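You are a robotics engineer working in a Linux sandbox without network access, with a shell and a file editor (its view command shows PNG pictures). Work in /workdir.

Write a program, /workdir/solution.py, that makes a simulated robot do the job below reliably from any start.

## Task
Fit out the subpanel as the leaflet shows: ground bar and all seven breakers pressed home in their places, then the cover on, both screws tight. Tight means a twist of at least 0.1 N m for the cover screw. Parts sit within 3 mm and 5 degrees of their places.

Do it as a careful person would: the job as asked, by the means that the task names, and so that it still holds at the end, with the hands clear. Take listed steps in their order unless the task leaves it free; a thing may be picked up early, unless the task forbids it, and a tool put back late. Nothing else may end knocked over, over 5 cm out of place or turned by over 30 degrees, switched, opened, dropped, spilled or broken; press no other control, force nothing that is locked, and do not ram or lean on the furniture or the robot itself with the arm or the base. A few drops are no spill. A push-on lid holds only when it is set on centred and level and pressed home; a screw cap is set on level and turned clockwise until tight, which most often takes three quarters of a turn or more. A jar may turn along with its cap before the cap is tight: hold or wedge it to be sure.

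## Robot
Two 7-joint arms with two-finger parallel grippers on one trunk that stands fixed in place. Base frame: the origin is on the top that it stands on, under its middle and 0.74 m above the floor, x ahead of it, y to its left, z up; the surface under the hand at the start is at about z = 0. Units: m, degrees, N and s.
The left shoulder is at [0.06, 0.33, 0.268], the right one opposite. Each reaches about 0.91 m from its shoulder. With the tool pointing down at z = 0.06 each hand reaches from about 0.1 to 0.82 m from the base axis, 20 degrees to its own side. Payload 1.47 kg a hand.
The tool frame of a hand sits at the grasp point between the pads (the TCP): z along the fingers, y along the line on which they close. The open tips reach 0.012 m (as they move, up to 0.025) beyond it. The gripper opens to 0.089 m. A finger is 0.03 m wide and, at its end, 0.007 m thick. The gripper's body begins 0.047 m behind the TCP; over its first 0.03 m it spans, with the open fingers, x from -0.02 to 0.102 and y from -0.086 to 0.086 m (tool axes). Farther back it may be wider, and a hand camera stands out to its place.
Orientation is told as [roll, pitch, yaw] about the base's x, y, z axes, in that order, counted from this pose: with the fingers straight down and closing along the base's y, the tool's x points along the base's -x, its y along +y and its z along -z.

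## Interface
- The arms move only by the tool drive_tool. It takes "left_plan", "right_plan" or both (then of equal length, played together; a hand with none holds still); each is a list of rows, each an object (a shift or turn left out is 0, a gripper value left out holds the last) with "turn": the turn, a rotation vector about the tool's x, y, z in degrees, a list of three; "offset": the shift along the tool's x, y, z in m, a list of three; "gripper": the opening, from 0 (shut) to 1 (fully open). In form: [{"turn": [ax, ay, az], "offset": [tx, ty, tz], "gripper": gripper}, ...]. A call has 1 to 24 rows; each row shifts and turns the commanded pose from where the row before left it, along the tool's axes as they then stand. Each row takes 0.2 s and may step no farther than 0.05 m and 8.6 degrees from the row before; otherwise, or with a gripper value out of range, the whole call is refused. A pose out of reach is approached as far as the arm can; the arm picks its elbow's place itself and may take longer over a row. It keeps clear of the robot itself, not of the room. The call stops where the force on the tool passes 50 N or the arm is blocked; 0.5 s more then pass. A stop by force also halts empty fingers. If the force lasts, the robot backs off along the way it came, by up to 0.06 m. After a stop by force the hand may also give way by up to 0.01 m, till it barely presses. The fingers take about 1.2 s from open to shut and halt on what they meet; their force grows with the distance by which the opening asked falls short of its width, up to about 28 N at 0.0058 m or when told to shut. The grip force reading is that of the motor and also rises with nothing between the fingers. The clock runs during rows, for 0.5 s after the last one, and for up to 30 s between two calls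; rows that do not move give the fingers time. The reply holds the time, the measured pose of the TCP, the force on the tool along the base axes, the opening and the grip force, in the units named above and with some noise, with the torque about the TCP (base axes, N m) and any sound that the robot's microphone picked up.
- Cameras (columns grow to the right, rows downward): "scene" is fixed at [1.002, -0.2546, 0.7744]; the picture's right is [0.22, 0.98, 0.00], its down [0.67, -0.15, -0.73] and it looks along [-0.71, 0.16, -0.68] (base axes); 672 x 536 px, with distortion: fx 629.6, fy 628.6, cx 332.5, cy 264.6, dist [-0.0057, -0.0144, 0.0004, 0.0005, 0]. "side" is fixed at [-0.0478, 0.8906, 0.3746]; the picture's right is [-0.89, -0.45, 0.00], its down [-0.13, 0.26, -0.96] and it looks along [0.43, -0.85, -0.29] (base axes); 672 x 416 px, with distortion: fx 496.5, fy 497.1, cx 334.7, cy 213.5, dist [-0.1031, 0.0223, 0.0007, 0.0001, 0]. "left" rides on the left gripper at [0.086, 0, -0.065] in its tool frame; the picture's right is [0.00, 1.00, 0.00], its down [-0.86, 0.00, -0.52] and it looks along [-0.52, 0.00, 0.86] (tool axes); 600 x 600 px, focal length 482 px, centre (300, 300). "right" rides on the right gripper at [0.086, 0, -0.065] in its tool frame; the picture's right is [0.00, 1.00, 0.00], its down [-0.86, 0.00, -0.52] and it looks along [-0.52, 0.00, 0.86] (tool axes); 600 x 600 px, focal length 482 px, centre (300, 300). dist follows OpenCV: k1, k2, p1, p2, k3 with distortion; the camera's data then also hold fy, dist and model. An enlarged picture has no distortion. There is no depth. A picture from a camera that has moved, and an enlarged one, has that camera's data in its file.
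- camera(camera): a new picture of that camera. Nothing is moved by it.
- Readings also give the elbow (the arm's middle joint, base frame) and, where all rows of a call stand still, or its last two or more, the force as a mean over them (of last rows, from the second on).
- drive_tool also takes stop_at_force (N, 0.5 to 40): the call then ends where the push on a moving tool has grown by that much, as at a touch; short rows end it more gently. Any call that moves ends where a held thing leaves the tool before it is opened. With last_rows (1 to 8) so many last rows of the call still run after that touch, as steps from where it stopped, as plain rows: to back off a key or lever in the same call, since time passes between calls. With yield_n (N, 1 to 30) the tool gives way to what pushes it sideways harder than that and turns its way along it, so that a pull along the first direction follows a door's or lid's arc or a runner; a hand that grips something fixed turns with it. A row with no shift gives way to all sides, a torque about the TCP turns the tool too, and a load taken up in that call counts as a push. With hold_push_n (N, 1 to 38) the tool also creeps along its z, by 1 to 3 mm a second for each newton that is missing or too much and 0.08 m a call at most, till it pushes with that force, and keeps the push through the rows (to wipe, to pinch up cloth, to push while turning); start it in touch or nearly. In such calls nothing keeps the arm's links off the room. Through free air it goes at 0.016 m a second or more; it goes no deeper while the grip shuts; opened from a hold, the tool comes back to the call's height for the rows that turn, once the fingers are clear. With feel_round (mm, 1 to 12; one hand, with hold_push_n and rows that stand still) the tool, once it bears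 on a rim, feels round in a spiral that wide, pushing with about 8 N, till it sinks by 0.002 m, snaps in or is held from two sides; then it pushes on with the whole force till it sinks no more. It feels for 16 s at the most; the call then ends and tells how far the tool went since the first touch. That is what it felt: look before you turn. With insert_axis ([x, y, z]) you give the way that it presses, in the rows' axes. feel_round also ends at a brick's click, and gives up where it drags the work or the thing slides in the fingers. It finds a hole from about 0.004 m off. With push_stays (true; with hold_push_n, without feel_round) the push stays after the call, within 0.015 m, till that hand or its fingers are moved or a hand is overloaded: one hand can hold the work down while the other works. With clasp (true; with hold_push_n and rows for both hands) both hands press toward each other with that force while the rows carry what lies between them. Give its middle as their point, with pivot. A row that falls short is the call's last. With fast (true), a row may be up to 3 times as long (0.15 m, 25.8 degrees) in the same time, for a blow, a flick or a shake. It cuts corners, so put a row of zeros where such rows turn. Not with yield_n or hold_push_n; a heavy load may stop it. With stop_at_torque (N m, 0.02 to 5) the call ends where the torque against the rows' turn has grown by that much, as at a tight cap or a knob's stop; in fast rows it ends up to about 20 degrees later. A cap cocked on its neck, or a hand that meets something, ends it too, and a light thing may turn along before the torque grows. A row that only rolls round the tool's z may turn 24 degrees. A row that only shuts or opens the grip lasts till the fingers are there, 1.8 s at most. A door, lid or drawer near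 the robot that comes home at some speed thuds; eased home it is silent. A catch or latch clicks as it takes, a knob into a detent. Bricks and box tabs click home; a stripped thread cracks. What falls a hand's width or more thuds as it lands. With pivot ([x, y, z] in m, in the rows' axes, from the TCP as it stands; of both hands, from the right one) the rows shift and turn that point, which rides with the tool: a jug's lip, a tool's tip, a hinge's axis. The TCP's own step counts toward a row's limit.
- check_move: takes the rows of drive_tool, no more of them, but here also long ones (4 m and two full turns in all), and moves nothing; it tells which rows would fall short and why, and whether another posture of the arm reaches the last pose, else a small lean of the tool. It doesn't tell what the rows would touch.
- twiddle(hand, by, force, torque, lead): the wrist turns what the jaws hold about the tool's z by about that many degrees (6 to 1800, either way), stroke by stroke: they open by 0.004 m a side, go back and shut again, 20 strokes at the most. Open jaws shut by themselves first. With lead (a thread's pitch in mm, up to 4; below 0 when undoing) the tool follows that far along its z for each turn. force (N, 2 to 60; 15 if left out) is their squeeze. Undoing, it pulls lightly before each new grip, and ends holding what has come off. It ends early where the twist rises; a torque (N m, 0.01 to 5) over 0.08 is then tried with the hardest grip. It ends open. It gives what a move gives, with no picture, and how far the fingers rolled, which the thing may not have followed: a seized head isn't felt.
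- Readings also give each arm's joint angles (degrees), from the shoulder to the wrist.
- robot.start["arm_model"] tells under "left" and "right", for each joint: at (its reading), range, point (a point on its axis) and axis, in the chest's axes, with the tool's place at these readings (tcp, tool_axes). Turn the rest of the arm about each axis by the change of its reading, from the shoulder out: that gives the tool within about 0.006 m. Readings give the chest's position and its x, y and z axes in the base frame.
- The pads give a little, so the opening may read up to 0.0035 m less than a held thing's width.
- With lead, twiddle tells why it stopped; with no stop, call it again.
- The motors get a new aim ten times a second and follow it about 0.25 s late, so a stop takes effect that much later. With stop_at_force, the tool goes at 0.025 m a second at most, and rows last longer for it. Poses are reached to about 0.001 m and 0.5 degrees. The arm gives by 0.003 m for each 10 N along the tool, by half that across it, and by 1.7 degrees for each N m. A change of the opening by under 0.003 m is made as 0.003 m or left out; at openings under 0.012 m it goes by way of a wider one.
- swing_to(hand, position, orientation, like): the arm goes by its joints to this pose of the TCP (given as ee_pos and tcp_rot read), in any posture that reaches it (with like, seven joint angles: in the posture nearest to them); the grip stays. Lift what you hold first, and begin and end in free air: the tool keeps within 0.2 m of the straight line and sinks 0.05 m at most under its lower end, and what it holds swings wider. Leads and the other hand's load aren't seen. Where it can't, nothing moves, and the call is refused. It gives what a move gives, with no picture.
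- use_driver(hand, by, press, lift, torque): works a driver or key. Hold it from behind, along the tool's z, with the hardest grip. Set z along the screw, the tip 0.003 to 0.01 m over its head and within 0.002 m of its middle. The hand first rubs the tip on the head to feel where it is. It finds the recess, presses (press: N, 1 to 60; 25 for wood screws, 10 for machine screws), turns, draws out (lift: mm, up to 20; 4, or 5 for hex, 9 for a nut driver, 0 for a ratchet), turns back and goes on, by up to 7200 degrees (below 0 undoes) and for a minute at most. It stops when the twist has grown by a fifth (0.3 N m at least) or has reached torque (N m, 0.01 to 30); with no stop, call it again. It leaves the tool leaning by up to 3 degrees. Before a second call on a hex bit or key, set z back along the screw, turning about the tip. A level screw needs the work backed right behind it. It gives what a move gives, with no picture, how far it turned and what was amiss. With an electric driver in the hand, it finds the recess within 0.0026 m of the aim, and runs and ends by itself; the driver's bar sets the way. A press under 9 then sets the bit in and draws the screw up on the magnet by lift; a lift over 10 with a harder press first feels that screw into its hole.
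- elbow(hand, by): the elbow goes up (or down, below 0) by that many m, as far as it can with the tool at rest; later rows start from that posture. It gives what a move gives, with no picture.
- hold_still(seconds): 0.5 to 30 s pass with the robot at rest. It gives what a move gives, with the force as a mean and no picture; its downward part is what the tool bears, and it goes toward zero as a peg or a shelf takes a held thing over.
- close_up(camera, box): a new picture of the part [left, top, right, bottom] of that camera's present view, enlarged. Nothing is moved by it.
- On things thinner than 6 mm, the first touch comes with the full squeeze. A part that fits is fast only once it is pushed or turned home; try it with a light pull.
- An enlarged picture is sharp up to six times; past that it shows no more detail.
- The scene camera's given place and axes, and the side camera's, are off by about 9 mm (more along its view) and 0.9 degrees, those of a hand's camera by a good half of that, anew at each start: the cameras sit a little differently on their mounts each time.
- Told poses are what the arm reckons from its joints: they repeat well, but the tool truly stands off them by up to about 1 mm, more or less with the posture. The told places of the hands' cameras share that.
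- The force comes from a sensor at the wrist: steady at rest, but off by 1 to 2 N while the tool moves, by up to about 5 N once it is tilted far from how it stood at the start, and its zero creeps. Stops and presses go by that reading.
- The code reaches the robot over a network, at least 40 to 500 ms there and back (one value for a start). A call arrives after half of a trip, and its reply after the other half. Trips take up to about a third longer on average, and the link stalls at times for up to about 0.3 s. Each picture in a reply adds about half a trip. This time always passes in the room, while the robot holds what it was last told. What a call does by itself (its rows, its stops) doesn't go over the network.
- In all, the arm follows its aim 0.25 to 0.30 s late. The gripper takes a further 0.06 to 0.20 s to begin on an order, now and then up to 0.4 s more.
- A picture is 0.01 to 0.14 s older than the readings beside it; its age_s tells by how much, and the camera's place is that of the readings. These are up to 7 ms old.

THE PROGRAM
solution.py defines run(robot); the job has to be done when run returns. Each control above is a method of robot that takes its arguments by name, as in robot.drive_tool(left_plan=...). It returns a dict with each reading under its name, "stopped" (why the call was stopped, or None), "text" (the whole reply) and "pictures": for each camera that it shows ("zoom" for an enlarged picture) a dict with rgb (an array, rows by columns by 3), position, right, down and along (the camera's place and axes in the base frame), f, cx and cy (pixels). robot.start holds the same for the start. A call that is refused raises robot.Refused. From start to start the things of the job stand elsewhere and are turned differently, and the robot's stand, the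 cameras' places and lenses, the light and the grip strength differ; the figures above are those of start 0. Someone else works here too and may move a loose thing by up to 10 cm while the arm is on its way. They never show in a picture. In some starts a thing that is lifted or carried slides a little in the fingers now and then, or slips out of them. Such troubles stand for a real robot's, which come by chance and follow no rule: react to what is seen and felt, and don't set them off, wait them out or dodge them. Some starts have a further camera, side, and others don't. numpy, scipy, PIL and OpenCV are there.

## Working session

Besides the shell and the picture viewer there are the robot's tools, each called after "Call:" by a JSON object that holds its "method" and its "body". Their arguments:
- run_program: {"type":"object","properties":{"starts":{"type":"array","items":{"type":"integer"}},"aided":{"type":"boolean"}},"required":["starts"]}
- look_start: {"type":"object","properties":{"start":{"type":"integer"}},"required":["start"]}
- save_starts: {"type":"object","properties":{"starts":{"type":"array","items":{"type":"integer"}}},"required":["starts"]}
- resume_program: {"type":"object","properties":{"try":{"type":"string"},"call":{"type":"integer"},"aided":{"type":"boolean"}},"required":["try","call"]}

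Start 0 reads:
time_s: 0.0
left_ee_pos: [0.3951, 0.2414, 0.3008]
left_tcp_rot: [0.0, -0.1, 0.1]
left_wrist_force: [0.0, 0.0, 0.0]
left_torque: [0.0, 0.0, 0.0]
left_opening: 0.0889
left_gripper_force: 0.0
left_joint angles: [80.9, -44.3, -47.3, 127.7, -31.0, 86.4, -134.6]
left_elbow: [0.069, 0.513, 0.503]
right_ee_pos: [0.3777, -0.1034, 0.3129]
right_tcp_rot: [0.0, 0.0, 0.1]
right_wrist_force: [0.0, 0.0, 0.0]
right_torque: [0.0, 0.0, 0.0]
right_opening: 0.0889
right_gripper_force: 0.1
right_joint angles: [47.5, -17.6, -10.3, 120.6, -3.2, 76.8, -141.6]
right_elbow: [0.0399, -0.3651, 0.5631]
chest position: [-0.0001, -0.0, 0.2679]
chest axes: [[1.0, 0.0004, 0.0], [-0.0004, 1.0, 0.0], [0.0, 0.0, 1.0]]
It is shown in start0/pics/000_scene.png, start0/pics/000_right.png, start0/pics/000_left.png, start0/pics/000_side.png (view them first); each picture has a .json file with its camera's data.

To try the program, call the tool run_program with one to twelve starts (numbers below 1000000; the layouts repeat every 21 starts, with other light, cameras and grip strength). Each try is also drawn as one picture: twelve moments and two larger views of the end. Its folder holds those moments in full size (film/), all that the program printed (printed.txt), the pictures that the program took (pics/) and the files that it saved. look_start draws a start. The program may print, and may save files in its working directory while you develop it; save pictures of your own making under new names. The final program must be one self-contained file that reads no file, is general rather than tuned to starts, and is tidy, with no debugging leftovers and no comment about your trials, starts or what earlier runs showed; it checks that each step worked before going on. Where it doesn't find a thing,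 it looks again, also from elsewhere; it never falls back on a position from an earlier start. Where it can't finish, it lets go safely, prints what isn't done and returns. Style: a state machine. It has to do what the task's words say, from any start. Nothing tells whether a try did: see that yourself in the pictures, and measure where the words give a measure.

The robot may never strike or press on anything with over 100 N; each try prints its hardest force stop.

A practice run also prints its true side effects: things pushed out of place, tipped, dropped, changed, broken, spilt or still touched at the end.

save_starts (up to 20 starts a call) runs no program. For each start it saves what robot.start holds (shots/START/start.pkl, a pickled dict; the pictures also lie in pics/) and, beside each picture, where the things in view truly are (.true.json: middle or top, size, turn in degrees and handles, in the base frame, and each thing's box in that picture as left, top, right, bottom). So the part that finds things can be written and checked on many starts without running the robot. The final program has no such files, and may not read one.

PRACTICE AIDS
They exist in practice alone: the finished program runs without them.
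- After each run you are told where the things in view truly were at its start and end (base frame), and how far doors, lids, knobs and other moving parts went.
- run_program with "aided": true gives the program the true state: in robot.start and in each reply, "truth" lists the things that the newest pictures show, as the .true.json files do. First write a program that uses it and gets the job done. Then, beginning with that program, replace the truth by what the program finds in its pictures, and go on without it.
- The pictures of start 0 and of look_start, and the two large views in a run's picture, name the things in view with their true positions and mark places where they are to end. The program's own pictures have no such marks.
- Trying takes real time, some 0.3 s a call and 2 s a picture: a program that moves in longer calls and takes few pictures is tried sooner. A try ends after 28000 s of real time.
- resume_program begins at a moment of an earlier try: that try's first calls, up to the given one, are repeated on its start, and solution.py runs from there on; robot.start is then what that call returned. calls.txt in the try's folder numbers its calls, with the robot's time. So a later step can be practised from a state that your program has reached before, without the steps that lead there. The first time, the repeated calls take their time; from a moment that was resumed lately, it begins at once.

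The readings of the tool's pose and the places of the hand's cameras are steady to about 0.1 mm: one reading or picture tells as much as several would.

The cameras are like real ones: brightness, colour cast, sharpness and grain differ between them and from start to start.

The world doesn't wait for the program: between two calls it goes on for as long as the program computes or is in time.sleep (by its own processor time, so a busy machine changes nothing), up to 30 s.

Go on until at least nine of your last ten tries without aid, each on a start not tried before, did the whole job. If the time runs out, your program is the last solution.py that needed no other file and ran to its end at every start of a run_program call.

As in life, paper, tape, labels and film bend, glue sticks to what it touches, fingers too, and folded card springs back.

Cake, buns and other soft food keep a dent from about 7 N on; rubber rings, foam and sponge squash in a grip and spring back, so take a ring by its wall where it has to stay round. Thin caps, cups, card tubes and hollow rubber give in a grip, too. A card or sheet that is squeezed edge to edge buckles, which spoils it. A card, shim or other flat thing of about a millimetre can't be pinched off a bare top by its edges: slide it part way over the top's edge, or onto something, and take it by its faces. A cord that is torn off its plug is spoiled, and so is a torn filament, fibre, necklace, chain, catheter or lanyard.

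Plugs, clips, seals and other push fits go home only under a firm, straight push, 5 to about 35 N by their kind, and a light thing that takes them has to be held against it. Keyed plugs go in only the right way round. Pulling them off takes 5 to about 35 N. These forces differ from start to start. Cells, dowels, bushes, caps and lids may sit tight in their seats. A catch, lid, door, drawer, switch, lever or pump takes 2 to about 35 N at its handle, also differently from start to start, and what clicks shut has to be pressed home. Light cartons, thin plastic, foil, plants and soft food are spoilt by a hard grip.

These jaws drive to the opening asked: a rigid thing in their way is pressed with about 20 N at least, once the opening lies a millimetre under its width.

```bash
cd /workdir; ls -laR . | head -50; cat start0/pics/*.json; nproc; free -g; python3 -c "import cv2, numpy, scipy; print(cv2.__version__, numpy.__version__, scipy.__version__)"; pip list 2>/dev/null
```

```text
.:
total 16
drwxr-xr-x  4 agent agent 4096 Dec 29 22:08 .
drwxr-xr-x 22 root  root  4096 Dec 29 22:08 ..
drwxr-xr-x  2 agent agent 4096 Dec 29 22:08 pics
drwxr-xr-x  3 agent agent 4096 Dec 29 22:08 start0

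./pics:
total 8
drwxr-xr-x 2 agent agent 4096 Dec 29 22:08 .
drwxr-xr-x 4 agent agent 4096 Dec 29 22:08 ..

./start0:
total 12
drwxr-xr-x 3 agent agent 4096 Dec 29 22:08 .
drwxr-xr-x 4 agent agent 4096 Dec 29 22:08 ..
drwxr-xr-x 2 agent agent 4096 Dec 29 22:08 pics

./start0/pics:
total 2028
drwxr-xr-x 2 agent agent   4096 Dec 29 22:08 .
drwxr-xr-x 3 agent agent   4096 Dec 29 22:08 ..
-rw-r--r-- 1 agent agent    194 Jan  1  1970 000_left.json
-rw-r--r-- 1 agent agent 536655 Jan  1  1970 000_left.png
-rw-r--r-- 1 agent agent    195 Jan  1  1970 000_right.json
-rw-r--r-- 1 agent agent 530674 Jan  1  1970 000_right.png
-rw-r--r-- 1 agent agent    275 Jan  1  1970 000_scene.json
-rw-r--r-- 1 agent agent 495885 Jan  1  1970 000_scene.png
-rw-r--r-- 1 agent agent    278 Jan  1  1970 000_side.json
-rw-r--r-- 1 agent agent 478788 Jan  1  1970 000_side.png
{"position": [0.3085, 0.2425, 0.3657], "right": [-0.0025, 1.0, 0.0014], "down": [0.8561, 0.0015, 0.5168], "along": [0.5168, 0.0025, -0.8561], "f": 482.3, "cx": 300.0, "cy": 300.0, "age_s": 0.02}{"position": [0.2922, -0.1023, 0.3774], "right": [-0.001, 1.0, 0.0012], "down": [0.8569, 0.0003, 0.5155], "along": [0.5155, 0.0015, -0.8569], "f": 482.3, "cx": 300.0, "cy": 300.0, "age_s": 0.026}{"position": [1.002, -0.2546, 0.7744], "right": [0.2171, 0.9762, 0.0], "down": [0.6677, -0.1485, -0.7295], "along": [-0.7121, 0.1583, -0.684], "f": 629.6, "cx": 332.5, "cy": 264.6, "fy": 628.6, "dist": [-0.0057, -0.0144, 0.0004, 0.0005, 0], "model": "radial", "age_s": 0.049}{"position": [-0.0478, 0.8906, 0.3746], "right": [-0.8932, -0.4497, 0.0], "down": [-0.1325, 0.2631, -0.9556], "along": [0.4298, -0.8535, -0.2946], "f": 496.5, "cx": 334.7, "cy": 213.5, "fy": 497.1, "dist": [-0.1031, 0.0223, 0.0007, 0.0001, 0], "model": "radial", "age_s": 0.037}2
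               total        used        free      shared  buff/cache   available
Mem:               3           0           3           0           0           3
Swap:              0           0           0
4.12.0 2.3.5 1.16.1
```

View /workdir/start0/pics/000_scene.png

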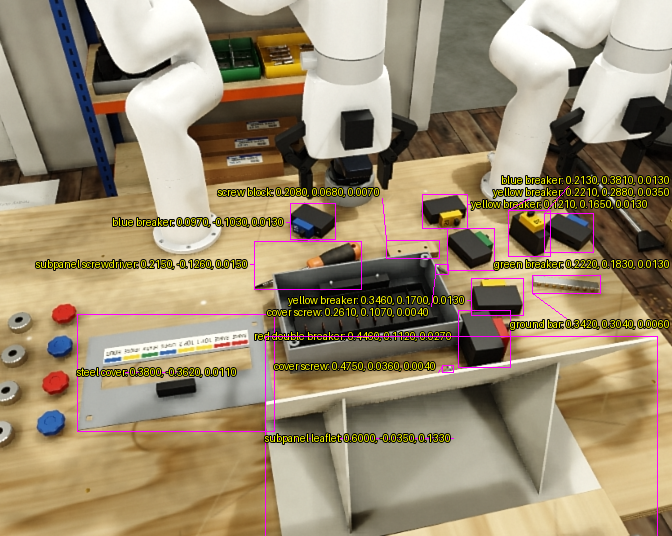

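View /workdir/start0/pics/000_right.png

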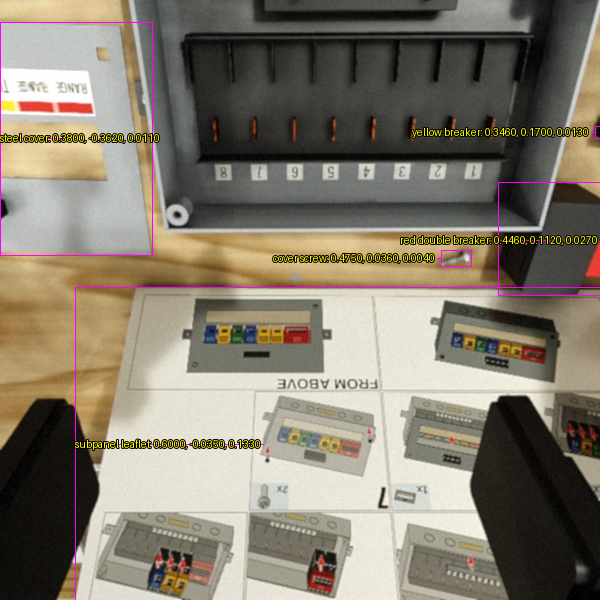

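View /workdir/start0/pics/000_left.png

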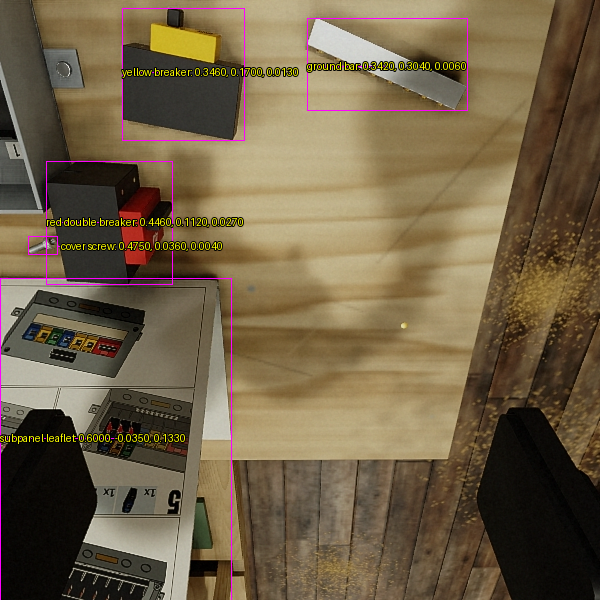

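View /workdir/start0/pics/000_side.png

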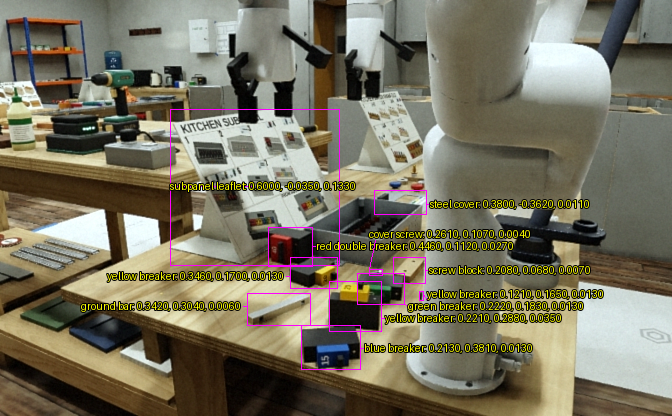

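Call:
{"method": "save_starts", "body": {"starts": [0,1,2,3,4,5,6,7,8,9,10,11,12,13,14,15,16,17,18,19]}}

```text
shots/0: start.pkl, pics/000_scene.true.json, pics/000_right.true.json, pics/000_left.true.json, pics/000_side.true.json
shots/1: start.pkl, pics/000_scene.true.json, pics/000_right.true.json, pics/000_left.true.json, pics/000_side.true.json
shots/2: start.pkl, pics/000_scene.true.json, pics/000_right.true.json, pics/000_left.true.json, pics/000_side.true.json
shots/3: start.pkl, pics/000_scene.true.json, pics/000_right.true.json, pics/000_left.true.json, pics/000_side.true.json
shots/4: start.pkl, pics/000_scene.true.json, pics/000_right.true.json, pics/000_left.true.json, pics/000_side.true.json
shots/5: start.pkl, pics/000_scene.true.json, pics/000_right.true.json, pics/000_left.true.json, pics/000_side.true.json
shots/6: start.pkl, pics/000_scene.true.json, pics/000_right.true.json, pics/000_left.true.json, pics/000_side.true.json
shots/7: start.pkl, pics/000_scene.true.json, pics/000_right.true.json, pics/000_left.true.json, pics/000_side.true.json
shots/8: start.pkl, pics/000_scene.true.json, pics/000_right.true.json, pics/000_left.true.json, pics/000_side.true.json
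shots/9: start.pkl, pics/000_scene.true.json, pics/000_right.true.json, pics/000_left.true.json, pics/000_side.true.json
shots/10: start.pkl, pics/000_scene.true.json, pics/000_right.true.json, pics/000_left.true.json, pics/000_side.true.json
shots/11: start.pkl, pics/000_scene.true.json, pics/000_right.true.json, pics/000_left.true.json, pics/000_side.true.json
shots/12: start.pkl, pics/000_scene.true.json, pics/000_right.true.json, pics/000_left.true.json, pics/000_side.true.json
shots/13: start.pkl, pics/000_scene.true.json, pics/000_right.true.json, pics/000_left.true.json, pics/000_side.true.json
shots/14: start.pkl, pics/000_scene.true.json, pics/000_right.true.json, pics/000_left.true.json, pics/000_side.true.json
shots/15: start.pkl, pics/000_scene.true.json, pics/000_right.true.json, pics/000_left.true.json, pics/000_side.true.json
shots/16: start.pkl, pics/000_scene.true.json, pics/000_right.true.json, pics/000_left.true.json, pics/000_side.true.json
shots/17: start.pkl, pics/000_scene.true.json, pics/000_right.true.json, pics/000_left.true.json, pics/000_side.true.json
shots/18: start.pkl, pics/000_scene.true.json, pics/000_right.true.json, pics/000_left.true.json, pics/000_side.true.json
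shots/19: start.pkl, pics/000_scene.true.json, pics/000_right.true.json, pics/000_left.true.json, pics/000_side.true.json
```

Call:
{"method": "save_starts", "body": {"starts": [20,21,22,42]}}

```text
shots/20: start.pkl, pics/000_scene.true.json, pics/000_right.true.json, pics/000_left.true.json, pics/000_side.true.json
shots/21: start.pkl, pics/000_scene.true.json, pics/000_right.true.json, pics/000_left.true.json, pics/000_side.true.json
shots/22: start.pkl, pics/000_scene.true.json, pics/000_right.true.json, pics/000_left.true.json, pics/000_side.true.json
shots/42: start.pkl, pics/000_scene.true.json, pics/000_right.true.json, pics/000_left.true.json, pics/000_side.true.json
```

```bash
cd /workdir; ls shots/0 shots/0/pics; cat shots/0/pics/000_scene.true.json; echo; python3 -c "
import pickle
s=pickle.load(open('shots/0/start.pkl','rb'))
for k,v in s.items():
    if k!='pictures': print(k,':',v)
for k,v in s['pictures'].items(): print(k,{a:(b if a!='rgb' else b.shape) for a,b in v.items()})
"
```

```text
shots/0:
pics
start.pkl

shots/0/pics:
000_left.json
000_left.png
000_left.true.json
000_right.json
000_right.png
000_right.true.json
000_scene.json
000_scene.png
000_scene.true.json
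000_side.json
000_side.png
000_side.true.json
{"time_s": 0.0, "things": [{"name": "steel cover", "centre": [0.38, -0.362, 0.011], "size": [0.278, 0.172, 0.022], "yaw": -92.0, "tilt": 0, "foot_top_z": [0.0, 0.022], "box": [77, 314, 274, 431]}, {"name": "red double breaker", "centre": [0.446, 0.112, 0.027], "size": [0.053, 0.074, 0.07], "yaw": -174.0, "tilt": 90, "foot_top_z": [0.0, 0.053], "box": [458, 310, 510, 367]}, {"name": "yellow breaker", "centre": [0.346, 0.17, 0.013], "size": [0.025, 0.074, 0.07], "yaw": -94.0, "tilt": 90, "foot_top_z": [0.0, 0.025], "box": [471, 278, 523, 315]}, {"name": "yellow breaker", "centre": [0.121, 0.165, 0.013], "size": [0.025, 0.074, 0.07], "yaw": 101.0, "tilt": 90, "foot_top_z": [0.0, 0.025], "box": [422, 194, 467, 228]}, {"name": "blue breaker", "centre": [0.097, -0.103, 0.013], "size": [0.025, 0.074, 0.07], "yaw": 48.0, "tilt": 90, "foot_top_z": [0.0, 0.025], "box": [290, 203, 335, 239]}, {"name": "green breaker", "centre": [0.222, 0.183, 0.013], "size": [0.025, 0.074, 0.07], "yaw": -159.0, "tilt": 90, "foot_top_z": [0.0, 0.025], "box": [447, 228, 494, 270]}, {"name": "yellow breaker", "centre": [0.221, 0.288, 0.035], "size": [0.025, 0.074, 0.07], "yaw": -74.0, "tilt": 0, "foot_top_z": [0.0, 0.07], "box": [508, 210, 550, 256]}, {"name": "blue breaker", "centre": [0.213, 0.381, 0.013], "size": [0.025, 0.074, 0.07], "yaw": -139.0, "tilt": 90, "foot_top_z": [0.0, 0.025], "box": [544, 213, 593, 252]}, {"name": "ground bar", "centre": [0.342, 0.304, 0.006], "size": [0.11, 0.012, 0.016], "yaw": 69.0, "tilt": 90, "foot_top_z": [0.0, 0.012], "box": [532, 275, 600, 293]}, {"name": "cover screw", "centre": [0.475, 0.036, 0.004], "size": [0.011, 0.011, 0.024], "yaw": -5.0, "tilt": 81, "foot_top_z": [-0.004, 0.012], "box": [442, 365, 453, 372]},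 {"name": "cover screw", "centre": [0.261, 0.107, 0.004], "size": [0.011, 0.011, 0.024], "yaw": 39.0, "tilt": 81, "foot_top_z": [-0.003, 0.011], "box": [435, 264, 448, 274]}, {"name": "subpanel leaflet", "centre": [0.6, -0.035, 0.133], "size": [0.42, 0.193, 0.265], "yaw": -91.0, "tilt": 0, "foot_top_z": [0.0, 0.265], "box": [265, 336, 657, 538]}, {"name": "subpanel screwdriver", "centre": [0.215, -0.126, 0.015], "size": [0.204, 0.034, 0.031], "yaw": -76.0, "tilt": 0, "foot_top_z": [0.0, 0.031], "handles": [[0.201, -0.072, 0.015]], "box": [254, 241, 361, 289]}, {"name": "screw block", "centre": [0.208, 0.068, 0.007], "size": [0.09, 0.032, 0.014], "yaw": -90.0, "tilt": 0, "foot_top_z": [0.0, 0.014], "box": [386, 240, 439, 258]}]}
stopped : None
text : time_s: 0.0
left_ee_pos: [0.3951, 0.2414, 0.3008]
left_tcp_rot: [0.0, -0.1, 0.1]
left_wrist_force: [0.0, 0.0, 0.0]
left_torque: [0.0, 0.0, 0.0]
left_opening: 0.0889
left_gripper_force: 0.0
left_joint angles: [80.9, -44.3, -47.3, 127.7, -31.0, 86.4, -134.6]
left_elbow: [0.069, 0.513, 0.503]
right_ee_pos: [0.3777, -0.1034, 0.3129]
right_tcp_rot: [0.0, 0.0, 0.1]
right_wrist_force: [0.0, 0.0, 0.0]
right_torque: [0.0, 0.0, 0.0]
right_opening: 0.0889
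right_gripper_force: 0.1
right_joint angles: [47.5, -17.6, -10.3, 120.6, -3.2, 76.8, -141.6]
right_elbow: [0.0399, -0.3651, 0.5631]
chest position: [-0.0001, -0.0, 0.2679]
chest axes: [[1.0, 0.0004, 0.0], [-0.0004, 1.0, 0.0], [0.0, 0.0, 1.0]]
time_s : 0.0
left_ee_pos : [0.3951, 0.2414, 0.3008]
left_tcp_rot : [0.0, -0.1, 0.1]
left_wrist_force : [0.0, 0.0, 0.0]
left_torque : [0.0, 0.0, 0.0]
left_opening : 0.0889
left_gripper_force : 0.0
left_joint angles : [80.9, -44.3, -47.3, 127.7, -31.0, 86.4, -134.6]
left_elbow : [0.069, 0.513, 0.503]
right_ee_pos : [0.3777, -0.1034, 0.3129]
right_tcp_rot : [0.0, 0.0, 0.1]
right_wrist_force : [0.0, 0.0, 0.0]
right_torque : [0.0, 0.0, 0.0]
right_opening : 0.0889
right_gripper_force : 0.1
right_joint angles : [47.5, -17.6, -10.3, 120.6, -3.2, 76.8, -141.6]
right_elbow : [0.0399, -0.3651, 0.5631]
chest position : [-0.0001, -0.0, 0.2679]
chest axes : [[1.0, 0.0004, 0.0], [-0.0004, 1.0, 0.0], [0.0, 0.0, 1.0]]
arm_model : {'left': {'at': [80.88, -44.31, -47.26, 127.71, -30.98, 86.37, -134.61], 'range': [[-175.0, 175.0], [-116.0, 118.0], [-175.0, 175.0], [-3.0, 181.0], [-175.0, 175.0], [-95.0, 178.0], [-175.0, 175.0]], 'point': [[0.06, 0.33, 0.0], [0.06, 0.33, 0.0], [0.0276, 0.5321, 0.2097], [0.0697, 0.513, 0.2346], [0.3415, 0.2952, 0.2794], [0.3415, 0.2952, 0.2794], [0.395, 0.2412, 0.1825]], 'axis': [[0.0, 0.0, -1.0], [0.9874, 0.1584, 0.0], [0.1107, -0.6897, -0.7156], [0.5868, 0.6265, -0.5131], [-0.7023, 0.7091, 0.0627], [0.7106, 0.7036, 0.0008], [-0.001, -0.0001, 1.0]], 'slides': [False, False, False, False, False, False, False], 'tcp': [0.3952, 0.2412, 0.0327], 'tool_axes': [[-1.0, -0.0018, -0.001], [-0.0018, 1.0, 0.0001], [0.001, 0.0001, -1.0]]}, 'right': {'at': [47.51, -17.62, -10.31, 120.61, -3.16, 76.79, -141.64], 'range': [[-175.0, 175.0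], [-116.0, 118.0], [-175.0, 175.0], [-3.0, 181.0], [-175.0, 175.0], [-95.0, 178.0], [-175.0, 175.0]], 'point': [[0.06, -0.33, 0.0], [0.06, -0.33, 0.0], [0.0001, -0.3954, 0.2793], [0.0403, -0.3654, 0.2949], [0.3181, -0.1507, 0.2918], [0.3181, -0.1507, 0.2918], [0.3776, -0.1035, 0.1948]], 'axis': [[0.0, 0.0, 1.0], [-0.7374, 0.6754, 0.0], [-0.2045, -0.2232, 0.9531], [-0.6103, 0.7903, 0.0542], [0.7628, 0.6047, -0.2289], [-0.6211, 0.7837, 0.0005], [-0.0006, 0.0001, -1.0]], 'slides': [False, False, False, False, False, False, False], 'tcp': [0.3775, -0.1035, 0.045], 'tool_axes': [[-1.0, -0.0006, 0.0006], [-0.0006, 1.0, 0.0001], [-0.0006, 0.0001, -1.0]]}}
scene {'position': array([ 1.002 , -0.2546,  0.7744]), 'right': array([0.2171, 0.9762, 0.    ]), 'down': array([ 0.6677, -0.1485, -0.7295]), 'along': array([-0.7121,  0.1583, -0.684 ]), 'f': 629.6, 'cx': 332.5, 'cy': 264.6, 'fy': 628.6, 'dist': array([-0.0057, -0.0144,  0.0004,  0.0005,  0.    ]), 'model': 'radial', 'age_s': 0.049, 'rgb': (536, 672, 3)}
right {'position': array([ 0.2922, -0.1023,  0.3774]), 'right': array([-0.001 ,  1.    ,  0.0012]), 'down': array([8.569e-01, 3.000e-04, 5.155e-01]), 'along': array([ 0.5155,  0.0015, -0.8569]), 'f': 482.3, 'cx': 300.0, 'cy': 300.0, 'age_s': 0.026, 'rgb': (600, 600, 3)}
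left {'position': array([0.3085, 0.2425, 0.3657]), 'right': array([-0.0025,  1.    ,  0.0014]), 'down': array([0.8561, 0.0015, 0.5168]), 'along': array([ 0.5168,  0.0025, -0.8561]), 'f': 482.3, 'cx': 300.0, 'cy': 300.0, 'age_s': 0.02, 'rgb': (600, 600, 3)}
side {'position': array([-0.0478,  0.8906,  0.3746]), 'right': array([-0.8932, -0.4497,  0.    ]), 'down': array([-0.1325,  0.2631, -0.9556]), 'along': array([ 0.4298, -0.8535, -0.2946]), 'f': 496.5, 'cx': 334.7, 'cy': 213.5, 'fy': 497.1, 'dist': array([-1.031e-01,  2.230e-02,  7.000e-04,  1.000e-04,  0.000e+00]), 'model': 'radial', 'age_s': 0.037, 'rgb': (416, 672, 3)}
```

```bash
cd /workdir; mkdir -p dev v; cat > dev/mont.py <<'E'
import sys, cv2, numpy as np
def mont(ims, cols, scale=1.0):
    ims=[cv2.imread(i) if isinstance(i,str) else i for i in ims]
    ims=[cv2.resize(i,None,fx=scale,fy=scale,interpolation=cv2.INTER_AREA if scale<1 else cv2.INTER_CUBIC) for i in ims]
    h=max(i.shape[0] for i in ims); w=max(i.shape[1] for i in ims)
    rows=(len(ims)+cols-1)//cols
    out=np.zeros((rows*h,cols*w,3),np.uint8)
    for k,i in enumerate(ims):
        if i.ndim==2: i=np.dstack([i]*3)
        out[k//cols*h:k//cols*h+i.shape[0],k%cols*w:k%cols*w+i.shape[1]]=i
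    return out
if __name__=='__main__':
    cv2.imwrite(sys.argv[1],mont(sys.argv[4:],int(sys.argv[2]),float(sys.argv[3])))
E
python3 dev/mont.py v/a.png 3 0.9 shots/{1,2,3,4,5,6,7,8,9}/pics/000_scene.png
python3 dev/mont.py v/b.png 3 0.9 shots/{10,11,12,13,14,15,16,17,18}/pics/000_scene.png
python3 - <<'E'
import json,glob
for s in list(range(23)):
    T={}
    for f in glob.glob(f'shots/{s}/pics/*.true.json'):
        for t in json.load(open(f))['things']:
            T[(t['name'],tuple(t['centre']))]=t
    print('---',s,len(T))
    print('; '.join(f"{t['name'].replace(' breaker','').replace('subpanel ','').replace('cover screw','scr')} {int(t['centre'][0]*1000)},{int(t['centre'][1]*1000)},{int(t['centre'][2]*1000)} y{t['yaw']:.0f} t{t['tilt']}" for k,t in sorted(T.items())))
E
```

```text
--- 0 14
blue 97,-103,13 y48 t90; blue 213,381,13 y-139 t90; scr 261,107,4 y39 t81; scr 475,36,4 y-5 t81; green 222,183,13 y-159 t90; ground bar 342,304,6 y69 t90; red double 446,112,27 y-174 t90; screw block 208,68,7 y-90 t0; steel cover 380,-362,11 y-92 t0; leaflet 600,-35,133 y-91 t0; screwdriver 215,-126,15 y-76 t0; yellow 121,165,13 y101 t90; yellow 221,288,35 y-74 t0; yellow 346,170,13 y-94 t90
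--- 1 16
blue 277,533,13 y-73 t90; blue 373,462,13 y-82 t90; blue handwheel 310,-237,10 y-90 t0; blue handwheel 450,-237,10 y-90 t0; scr 288,419,4 y-39 t81; scr 304,57,4 y167 t81; green 470,350,13 y-154 t90; ground bar 473,524,8 y-78 t0; red double 472,193,27 y97 t90; red handwheel 380,-237,10 y-90 t0; steel cover 327,-83,11 y-168 t0; leaflet 624,240,133 y-90 t0; screwdriver 206,143,15 y-60 t0; yellow 126,643,13 y-57 t90; yellow 401,602,13 y124 t90; yellow 602,555,13 y141 t90
--- 2 16
blue 25,502,13 y139 t90; blue 341,736,13 y-164 t90; blue handwheel 310,-137,10 y-90 t0; blue handwheel 450,-137,10 y-90 t0; bonnet nut 380,-207,8 y-90 t0; scr 138,437,4 y122 t81; scr 526,674,4 y19 t81; green 601,626,13 y-147 t90; ground bar 459,736,6 y-64 t90; red double 460,496,27 y-4 t90; red handwheel 240,-137,10 y-90 t0; red handwheel 380,-137,10 y-90 t0; steel cover 366,33,11 y-176 t0; yellow 181,699,13 y102 t90; yellow 320,617,13 y-105 t90; yellow 470,610,13 y109 t90
--- 3 14
blue 116,6,13 y98 t90; blue 333,343,13 y-38 t90; scr 21,77,4 y174 t81; scr 390,209,4 y33 t81; green 483,-19,13 y-90 t90; ground bar 503,280,6 y115 t90; red double 467,86,27 y51 t90; screw block 208,68,7 y-90 t0; steel cover 304,-360,11 y173 t0; leaflet 624,-60,133 y-90 t0; screwdriver 215,-102,15 y-96 t0; yellow 225,302,13 y-178 t90; yellow 238,171,13 y6 t90; yellow 465,163,13 y-168 t90
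--- 4 16
blue 109,819,13 y-48 t90; blue 342,657,35 y100 t0; blue handwheel 310,-37,10 y-90 t0; blue handwheel 450,-37,10 y-90 t0; bonnet nut 380,-107,8 y-90 t0; bonnet nut 450,-107,8 y-90 t0; scr 417,723,4 y139 t81; scr 475,602,4 y1 t81; green 479,477,13 y45 t90; ground bar 527,742,6 y61 t90; red double 240,816,27 y-3 t90; red handwheel 380,-37,10 y-90 t0; steel cover 319,102,11 y-5 t0; yellow 73,653,13 y24 t90; yellow 231,700,13 y39 t90; yellow 357,824,13 y-28 t90
--- 5 16
blue 110,540,13 y116 t90; blue 370,698,13 y177 t90; blue handwheel 310,-37,10 y-90 t0; blue handwheel 450,-37,10 y-90 t0; bonnet nut 380,-107,8 y-90 t0; bonnet nut 450,-107,8 y-90 t0; scr 346,821,4 y16 t81; green 425,850,13 y-18 t90; ground bar 472,491,6 y-132 t90; red double 490,715,27 y177 t90; red handwheel 240,-37,10 y-90 t0; red handwheel 380,-37,10 y-90 t0; steel cover 315,126,11 y16 t0; yellow 71,714,13 y-52 t90; yellow 226,746,13 y45 t90; yellow 415,608,35 y69 t0
--- 6 16
blue 228,639,13 y11 t90; blue 414,569,13 y114 t90; blue handwheel 310,-137,10 y-90 t0; blue handwheel 450,-137,10 y-90 t0; scr 157,623,4 y-152 t81; scr 311,523,4 y-9 t81; green 357,759,13 y5 t90; ground bar 366,658,6 y-9 t90; red double 586,646,27 y-150 t90; red handwheel 240,-137,10 y-90 t0; red handwheel 380,-137,10 y-90 t0; steel cover 279,19,11 y-167 t0; leaflet 613,340,133 y-89 t0; yellow 113,536,13 y59 t90; yellow 244,777,13 y36 t90; yellow 531,732,13 y12 t90
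--- 7 14
blue 164,242,13 y-24 t90; blue 320,186,13 y-177 t90; scr 120,16,4 y-168 t81; scr 522,200,4 y-93 t81; green 99,-72,13 y9 t90; ground bar 376,345,6 y-143 t90; red double 102,122,27 y176 t90; screw block 208,68,7 y-90 t0; steel cover 331,-347,11 y5 t0; leaflet 620,-67,133 y-90 t0; screwdriver 218,-115,15 y-94 t0; yellow 245,349,13 y16 t90; yellow 438,111,13 y-1 t90; yellow 608,298,13 y-11 t90
--- 8 16
blue 235,664,13 y3 t90; blue 261,760,13 y-130 t90; blue handwheel 310,-137,10 y-90 t0; blue handwheel 450,-137,10 y-90 t0; scr 130,625,4 y-97 t81; scr 398,524,4 y123 t81; green 68,498,13 y55 t90; ground bar 452,434,6 y79 t90; red double 376,705,27 y-103 t90; red handwheel 240,-137,10 y-90 t0; red handwheel 380,-137,10 y-90 t0; steel cover 324,8,11 y-180 t0; leaflet 585,267,133 y-89 t0; yellow 282,569,13 y175 t90; yellow 442,591,13 y-1 t90; yellow 491,715,13 y-174 t90
--- 9 16
blue 117,446,13 y-48 t90; blue 347,533,13 y-1 t90; blue handwheel 310,-137,10 y-90 t0; blue handwheel 450,-137,10 y-90 t0; scr 138,207,4 y135 t81; scr 455,446,4 y1 t81; green 291,674,13 y-80 t90; ground bar 219,772,6 y171 t90; red double 416,694,27 y58 t90; red handwheel 380,-137,10 y-90 t0; rubber mallet 810,-120,169 y90 t0; steel cover 213,16,11 y-170 t0; leaflet 603,256,133 y-89 t0; yellow 142,579,13 y127 t90; yellow 146,694,13 y170 t90; yellow 473,539,13 y91 t90
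--- 10 14
blue 357,464,13 y1 t90; blue 446,347,13 y-97 t90; scr 136,108,4 y-101 t81; scr 368,362,4 y119 t81; green 91,193,13 y71 t90; ground bar 315,326,6 y79 t90; red double 587,344,27 y63 t90; screw block 208,168,7 y-90 t0; steel cover 380,-300,11 y-172 t0; leaflet 615,50,133 y-91 t0; screwdriver 220,-46,15 y-87 t0; yellow 130,36,13 y-89 t90; yellow 213,372,13 y-147 t90; yellow 221,260,13 y22 t90
--- 11 14
blue 128,-65,13 y145 t90; blue 367,154,13 y50 t90; scr 128,165,4 y0 t81; scr 477,40,4 y-94 t81; green 235,376,13 y137 t90; ground bar 532,199,6 y9 t90; red double 448,312,27 y-65 t90; screw block 208,68,7 y-90 t0; steel cover 283,-366,11 y176 t0; leaflet 620,-60,133 y-89 t0; screwdriver 223,-119,15 y-89 t0; yellow 32,148,13 y-82 t90; yellow 204,269,13 y-89 t90; yellow 644,282,13 y96 t90
--- 12 14
blue 305,196,13 y-178 t90; blue 549,365,13 y-15 t90; charger plug 935,37,209 y0 t0; scr 349,133,4 y113 t81; scr 487,44,4 y-177 t81; green 91,153,13 y172 t90; ground bar 462,290,8 y-95 t0; red double 464,146,27 y125 t90; screw block 208,68,7 y-90 t0; steel cover 268,-355,11 y178 t0; leaflet 624,-60,133 y-90 t0; yellow 199,288,13 y-177 t90; yellow 340,335,13 y165 t90; yellow 612,241,13 y56 t90
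--- 13 14
blue 248,260,13 y-51 t90; blue 448,262,13 y50 t90; scr 98,37,4 y177 t81; scr 241,68,4 y144 t81; green 463,22,13 y-80 t90; ground bar 336,413,6 y173 t90; red double 603,334,27 y0 t90; screw block 208,168,7 y-90 t0; steel cover 275,-244,11 y179 t0; leaflet 624,40,133 y-90 t0; screwdriver 195,-36,15 y-90 t0; yellow 105,183,13 y37 t90; yellow 204,386,13 y129 t90; yellow 335,298,13 y87 t90
--- 14 14
blue 108,52,13 y128 t90; blue 342,167,13 y11 t90; scr 233,216,4 y-173 t81; scr 279,282,4 y-164 t81; green 377,319,13 y-77 t90; ground bar 205,322,6 y-29 t90; red double 469,221,27 y12 t90; screw block 208,68,7 y-90 t0; steel cover 436,-387,11 y0 t0; leaflet 592,-51,133 y-96 t0; screwdriver 215,-147,15 y-84 t0; yellow 33,160,13 y-160 t90; yellow 100,-106,13 y-41 t90; yellow 578,242,13 y-87 t90
--- 15 16
blue 113,459,13 y104 t90; blue 129,808,13 y98 t90; blue handwheel 310,-37,10 y-90 t0; blue handwheel 450,-37,10 y-90 t0; bonnet nut 380,-107,8 y-90 t0; bonnet nut 450,-107,8 y-90 t0; scr 322,782,4 y41 t81; green 326,665,13 y105 t90; ground bar 432,692,6 y-84 t90; red double 644,800,27 y168 t90; red handwheel 240,-37,10 y-90 t0; red handwheel 380,-37,10 y-90 t0; steel cover 272,132,11 y-10 t0; yellow 214,668,13 y151 t90; yellow 243,804,13 y77 t90; yellow 384,843,13 y8 t90
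--- 16 16
blue 223,410,13 y-29 t90; blue 283,637,13 y-17 t90; blue handwheel 260,-237,10 y-90 t0; blue handwheel 400,-237,10 y-90 t0; scr 145,238,4 y159 t81; scr 408,330,4 y175 t81; green 294,516,13 y-166 t90; ground bar 526,622,6 y149 t90; red double 52,439,27 y71 t90; red handwheel 330,-237,10 y-90 t0; steel cover 368,-87,11 y4 t0; leaflet 574,240,133 y-90 t0; screwdriver 159,99,15 y-83 t0; yellow 70,651,13 y-78 t90; yellow 159,530,13 y-19 t90; yellow 397,512,13 y-156 t90
--- 17 16
blue 339,673,13 y168 t90; blue 447,602,13 y-80 t90; blue handwheel 310,-37,10 y-90 t0; blue handwheel 450,-37,10 y-90 t0; bonnet nut 380,-107,8 y-90 t0; bonnet nut 450,-107,8 y-90 t0; scr 62,636,4 y104 t81; scr 236,611,4 y115 t81; green 248,830,13 y32 t90; ground bar 545,824,6 y116 t90; red double 510,697,27 y-174 t90; red handwheel 380,-37,10 y-90 t0; steel cover 339,119,11 y171 t0; yellow 132,767,13 y-12 t90; yellow 234,686,13 y38 t90; yellow 367,792,13 y59 t90
--- 18 16
blue 133,732,13 y23 t90; blue 464,539,13 y4 t90; blue handwheel 310,-37,10 y-90 t0; blue handwheel 450,-37,10 y-90 t0; bonnet nut 380,-107,8 y-90 t0; scr 146,570,4 y28 t81; scr 194,652,4 y-29 t81; green 275,718,13 y139 t90; ground bar 319,614,6 y25 t90; red double 480,821,27 y-67 t90; red handwheel 380,-37,10 y-90 t0; screw block 208,568,7 y-90 t0; steel cover 252,115,11 y9 t0; yellow 198,859,13 y-40 t90; yellow 316,842,13 y173 t90; yellow 449,676,13 y79 t90
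--- 19 14
blue 407,401,13 y65 t90; blue 582,502,13 y132 t90; scr 167,550,4 y48 t81; scr 432,318,4 y-1 t81; green 126,461,13 y142 t90; ground bar 486,532,6 y-98 t90; red double 463,225,27 y93 t90; screw block 208,268,7 y-90 t0; steel cover 299,-176,11 y-4 t0; leaflet 620,129,133 y-90 t0; screwdriver 178,99,15 y-102 t0; yellow 276,567,13 y132 t90; yellow 290,383,13 y139 t90; yellow 398,580,13 y-171 t90
--- 20 15
blue 108,544,13 y-47 t90; blue 322,422,13 y7 t90; blue handwheel 450,-237,10 y-90 t0; scr 212,538,4 y83 t81; scr 241,489,4 y159 t81; green 402,529,13 y-81 t90; ground bar 542,648,6 y-29 t90; red double 282,650,27 y-79 t90; red handwheel 380,-237,10 y-90 t0; rubber mallet 810,-220,169 y90 t0; steel cover 305,-48,11 y177 t0; leaflet 624,240,133 y-90 t0; yellow 309,552,13 y1 t90; yellow 372,647,13 y-102 t90; yellow 473,417,13 y-107 t90
--- 21 14
blue 97,-103,13 y48 t90; blue 213,381,13 y-139 t90; scr 261,107,4 y39 t81; scr 475,36,4 y-5 t81; green 222,183,13 y-159 t90; ground bar 342,304,6 y69 t90; red double 446,112,27 y-174 t90; screw block 208,68,7 y-90 t0; steel cover 380,-362,11 y-92 t0; leaflet 600,-35,133 y-91 t0; screwdriver 215,-126,15 y-76 t0; yellow 121,165,13 y101 t90; yellow 221,288,35 y-74 t0; yellow 346,170,13 y-94 t90
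--- 22 16
blue 277,532,13 y-73 t90; blue 374,462,13 y-82 t90; blue handwheel 450,-237,10 y-90 t0; scr 288,419,4 y-39 t81; scr 304,57,4 y167 t81; green 470,350,13 y-154 t90; ground bar 473,524,8 y-78 t0; red double 472,193,27 y97 t90; red handwheel 380,-237,10 y-90 t0; rubber mallet 810,-220,169 y90 t0; steel cover 327,-83,11 y-168 t0; leaflet 624,240,133 y-90 t0; screwdriver 206,143,15 y-60 t0; yellow 126,643,13 y-57 t90; yellow 401,602,13 y123 t90; yellow 602,555,13 y141 t90
```

View /workdir/v/a.png

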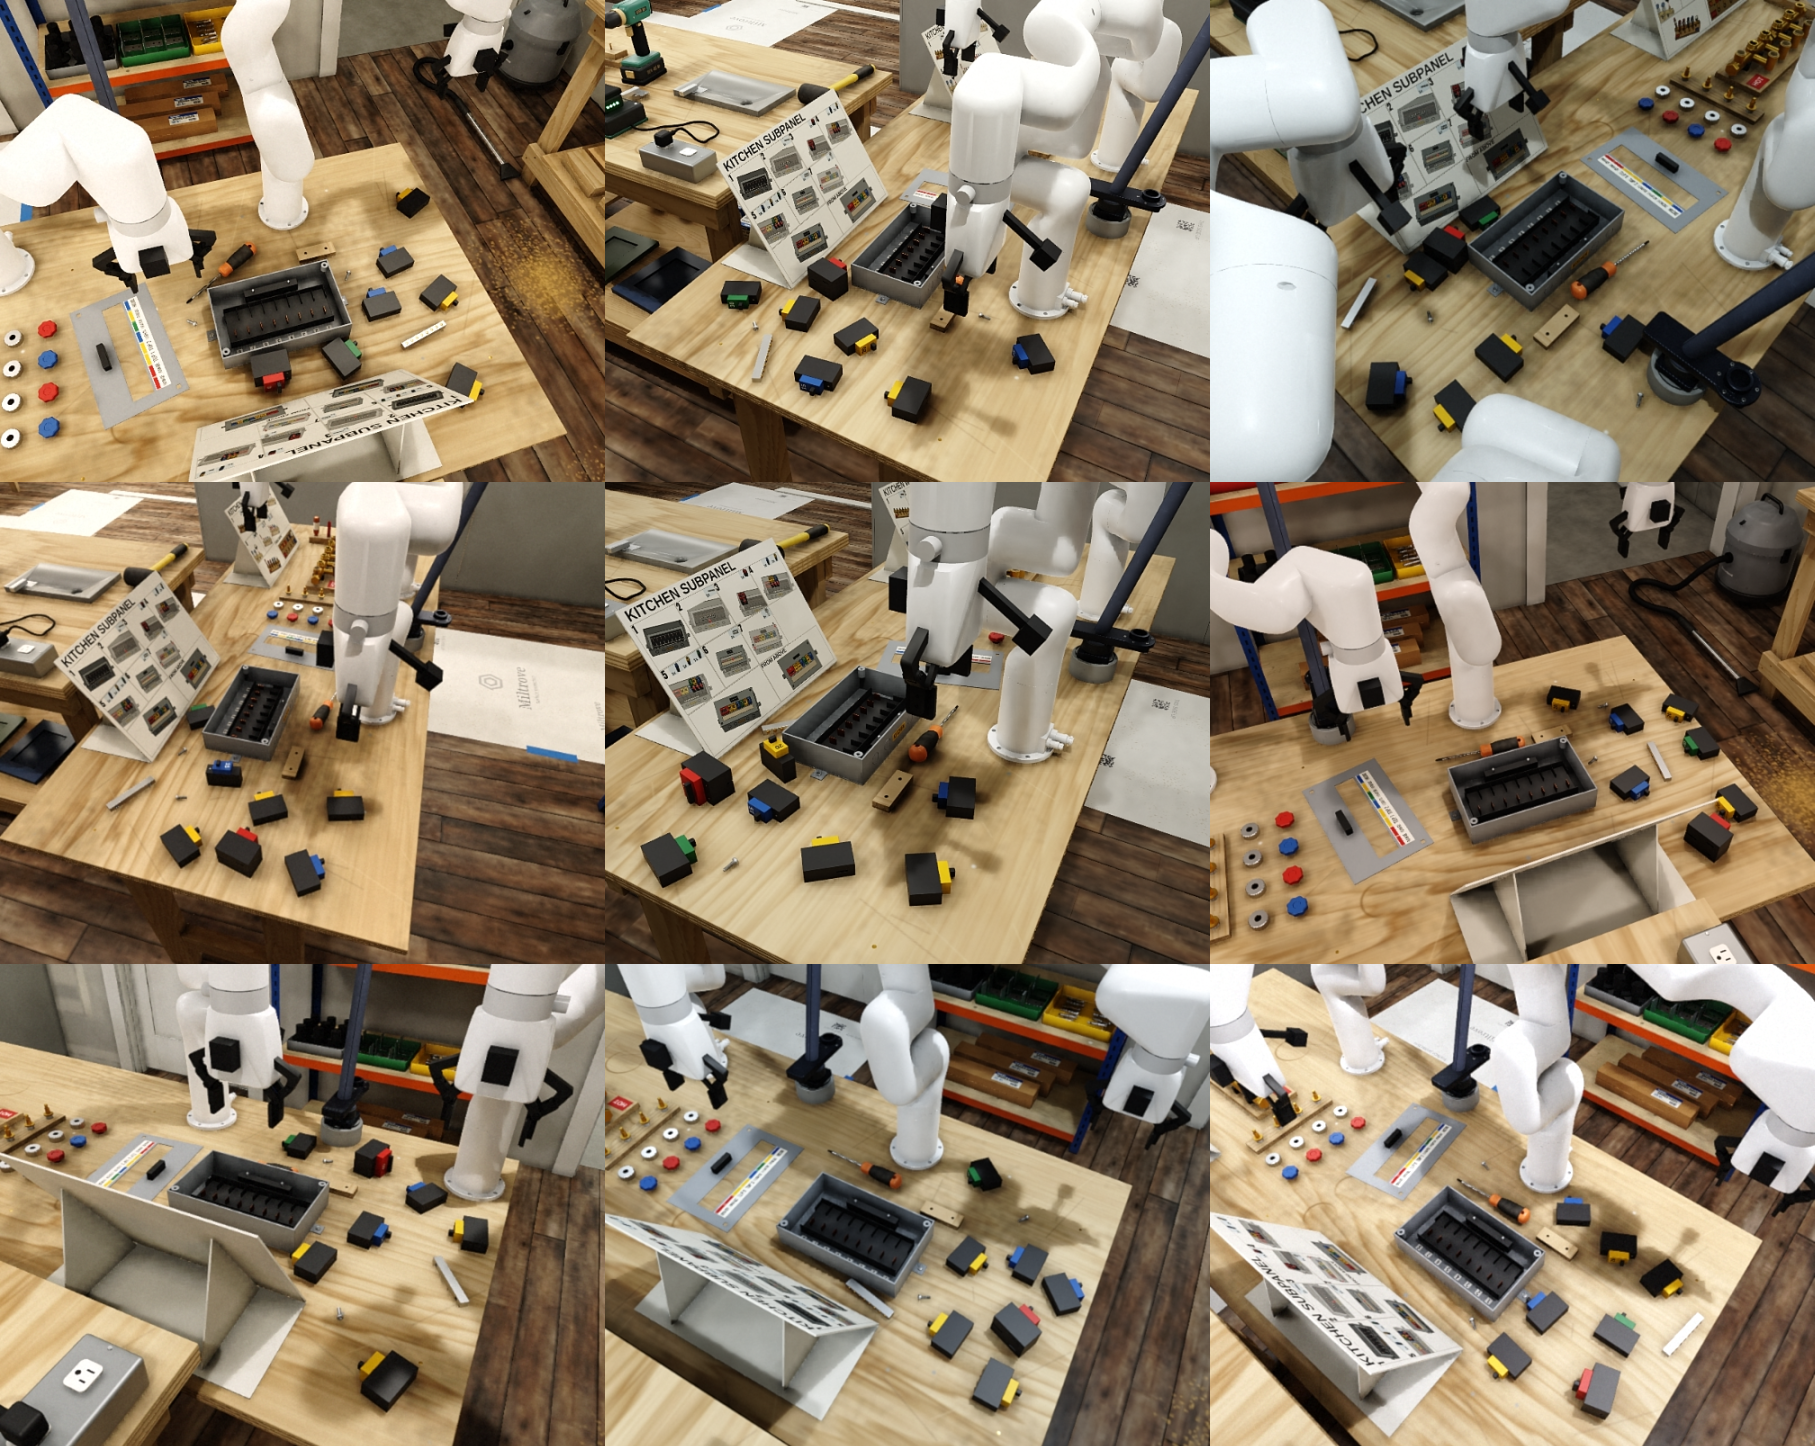

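```bash
cd /workdir; cat > solution.py <<'E'
import numpy as np, time, os, sys
from scipy.spatial.transform import Rotation as Rot
def run(robot):
    print(sys.version, os.getcwd(), [a for a in dir(robot) if not a.startswith('_')])
    print(robot.start.get('truth'))
    r=robot.swing_to(hand='right', position=[0.36,-0.04,0.28], orientation=[0,-25,0])
    print(r['text']); print(r.keys(), r['pictures'].keys())
    r=robot.camera(camera='right'); print(r['text']); print(r.keys())
    for b in ([0,0,300,300],[300,0,600,300],[0,200,300,500],[300,200,600,500]):
        r=robot.close_up(camera='right',box=b)
        print({k:(v if k!='rgb' else v.shape) for k,v in r['pictures']['zoom'].items()}, r['time_s'] if 'time_s' in r else None)
    r=robot.swing_to(hand='right', position=[0.42,-0.06,0.25], orientation=[0,25,0])
    r=robot.camera(camera='right')
    r=robot.drive_tool(right_plan=[{'offset':[0,0,0.02]}]*2)
    print(r['text']); print(r.keys(), r['pictures'].keys())
    r=robot.check_move(right_plan=[{'offset':[0,0,0.02]},{'offset':[-0.8,0,0.02]}])
    print(r['text']); print(r.keys())
E
```

```text
(no output)
```

Call:
{"method": "run_program", "body": {"starts": [0], "aided": true}}

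```text
start 0: the program ran to its end; ended at 5 s after 10 calls; force stops 0; side effects: none; picture: runs/003_start0/film.png
truly, at the start (base frame, m): steel cover middle [0.38, -0.362, 0.011], turned -92.0 degrees; red double breaker middle [0.446, 0.112, 0.027], turned -174.0 degrees; yellow breaker middle [0.346, 0.17, 0.013], turned -94.0 degrees; yellow breaker middle [0.121, 0.165, 0.013], turned 101.0 degrees; blue breaker middle [0.097, -0.103, 0.013], turned 48.0 degrees; green breaker middle [0.222, 0.183, 0.013], turned -159.0 degrees; yellow breaker middle [0.221, 0.288, 0.035], turned -74.0 degrees; blue breaker middle [0.213, 0.381, 0.013], turned -139.0 degrees; ground bar middle [0.342, 0.304, 0.006], turned 69.0 degrees; cover screw middle [0.475, 0.036, 0.004], turned -5.0 degrees; cover screw middle [0.261, 0.107, 0.004], turned 39.0 degrees; subpanel leaflet middle [0.6, -0.035, 0.133], turned -91.0 degrees; subpanel screwdriver middle [0.215, -0.126, 0.015], turned -76.0 degrees; screw block middle [0.208, 0.068, 0.007], turned -90.0 degrees
truly, at the end (base frame, m): steel cover middle [0.38, -0.362, 0.011], turned -92.0 degrees; red double breaker middle [0.446, 0.112, 0.027], turned -174.0 degrees; yellow breaker middle [0.346, 0.17, 0.013], turned -94.0 degrees; yellow breaker middle [0.121, 0.165, 0.013], turned 101.0 degrees; blue breaker middle [0.097, -0.103, 0.013], turned 48.0 degrees; green breaker middle [0.222, 0.183, 0.013], turned -159.0 degrees; yellow breaker middle [0.221, 0.288, 0.035], turned -74.0 degrees; blue breaker middle [0.213, 0.381, 0.013], turned -139.0 degrees; ground bar middle [0.342, 0.304, 0.006], turned 69.0 degrees; cover screw middle [0.475, 0.036, 0.004], turned -5.0 degrees;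 cover screw middle [0.261, 0.107, 0.004], turned 39.0 degrees; subpanel leaflet middle [0.6, -0.035, 0.133], turned -91.0 degrees; subpanel screwdriver middle [0.215, -0.126, 0.015], turned -76.0 degrees; screw block middle [0.208, 0.068, 0.007], turned -90.0 degrees
', 'pictures'])
{'position': array([ 0.2552, -0.0388,  0.3013]), 'right': array([2.e-03, 1.e+00, 1.e-04]), 'down': array([ 0.5598, -0.0011,  0.8287]), 'along': array([ 0.8287, -0.0016, -0.5598]), 'f': 964.7, 'cx': 600.0, 'cy': 600.0, 'age_s': 0.053, 'rgb': (600, 600, 3)} None
{'position': array([ 0.2553, -0.0389,  0.3013]), 'right': array([2.2e-03, 1.0e+00, 3.0e-04]), 'down': array([ 0.5599, -0.0015,  0.8286]), 'along': array([ 0.8286, -0.0016, -0.5599]), 'f': 964.7, 'cx': 0.0, 'cy': 600.0, 'age_s': 0.023, 'rgb': (600, 600, 3)} None
{'position': array([ 0.2553, -0.0389,  0.3013]), 'right': array([2.2e-03, 1.0e+00, 4.0e-04]), 'down': array([ 0.56  , -0.0016,  0.8286]), 'along': array([ 0.8286, -0.0016, -0.56  ]), 'f': 964.7, 'cx': 600.0, 'cy': 200.0, 'age_s': 0.026, 'rgb': (600, 600, 3)} None
{'position': array([ 0.2553, -0.0389,  0.3014]), 'right': array([2.2e-03, 1.0e+00, 4.0e-04]), 'down': array([ 0.56  , -0.0016,  0.8286]), 'along': array([ 0.8286, -0.0016, -0.56  ]), 'f': 964.7, 'cx': 0.0, 'cy': 200.0, 'age_s': 0.053, 'rgb': (600, 600, 3)} None
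time_s: 5.1
left_ee_pos: [0.3951, 0.2414, 0.3007]
left_tcp_rot: [0.0, -0.1, 0.1]
left_wrist_force: [0.2, -0.3, 0.1]
left_torque: [0.04, 0.03, 0.0]
left_opening: 0.0889
left_gripper_force: 0.1
left_joint angles: [80.8, -44.3, -47.2, 127.7, -31.0, 86.4, -134.6]
left_elbow: [0.0701, 0.5131, 0.503]
right_ee_pos: [0.4028, -0.0595, 0.214]
right_tcp_rot: [0.0, 25.1, -0.2]
right_wrist_force: [-0.3, 0.0, 0.0]
right_torque: [-0.02, -0.04, 0.01]
right_opening: 0.0889
right_gripper_force: 0.1
right_joint angles: [10.3, 12.4, 23.0, 104.4, 8.9, 85.4, -148.5]
right_elbow: [0.1651, -0.2901, 0.5441]
right joints allow a turn about the tool's z of: [330.0, -30.0]
chest position: [-0.0001, -0.0, 0.2679]
chest axes: [[1.0, 0.0, 0.0], [0.0, 1.0, 0.0], [0.0, 0.0, 1.0]]
dict_keys(['stopped', 'text', 'time_s', 'left_ee_pos', 'left_tcp_rot', 'left_wrist_force', 'left_torque', 'left_opening', 'left_gripper_force', 'left_joint angles', 'left_elbow', 'right_ee_pos', 'right_tcp_rot', 'right_wrist_force', 'right_torque', 'right_opening', 'right_gripper_force', 'right_joint angles', 'right_elbow', "right joints allow a turn about the tool's z of", 'chest position', 'chest axes', 'truth', 'pictures']) dict_keys([])
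right hand would fall short: row 2 (row 2: the arm is stretched; short by 0.551 m and 0.0 degrees; no clear posture reaches the last pose from here)
dict_keys(['stopped', 'text', 'right hand would fall short', 'truth', 'pictures'])
```

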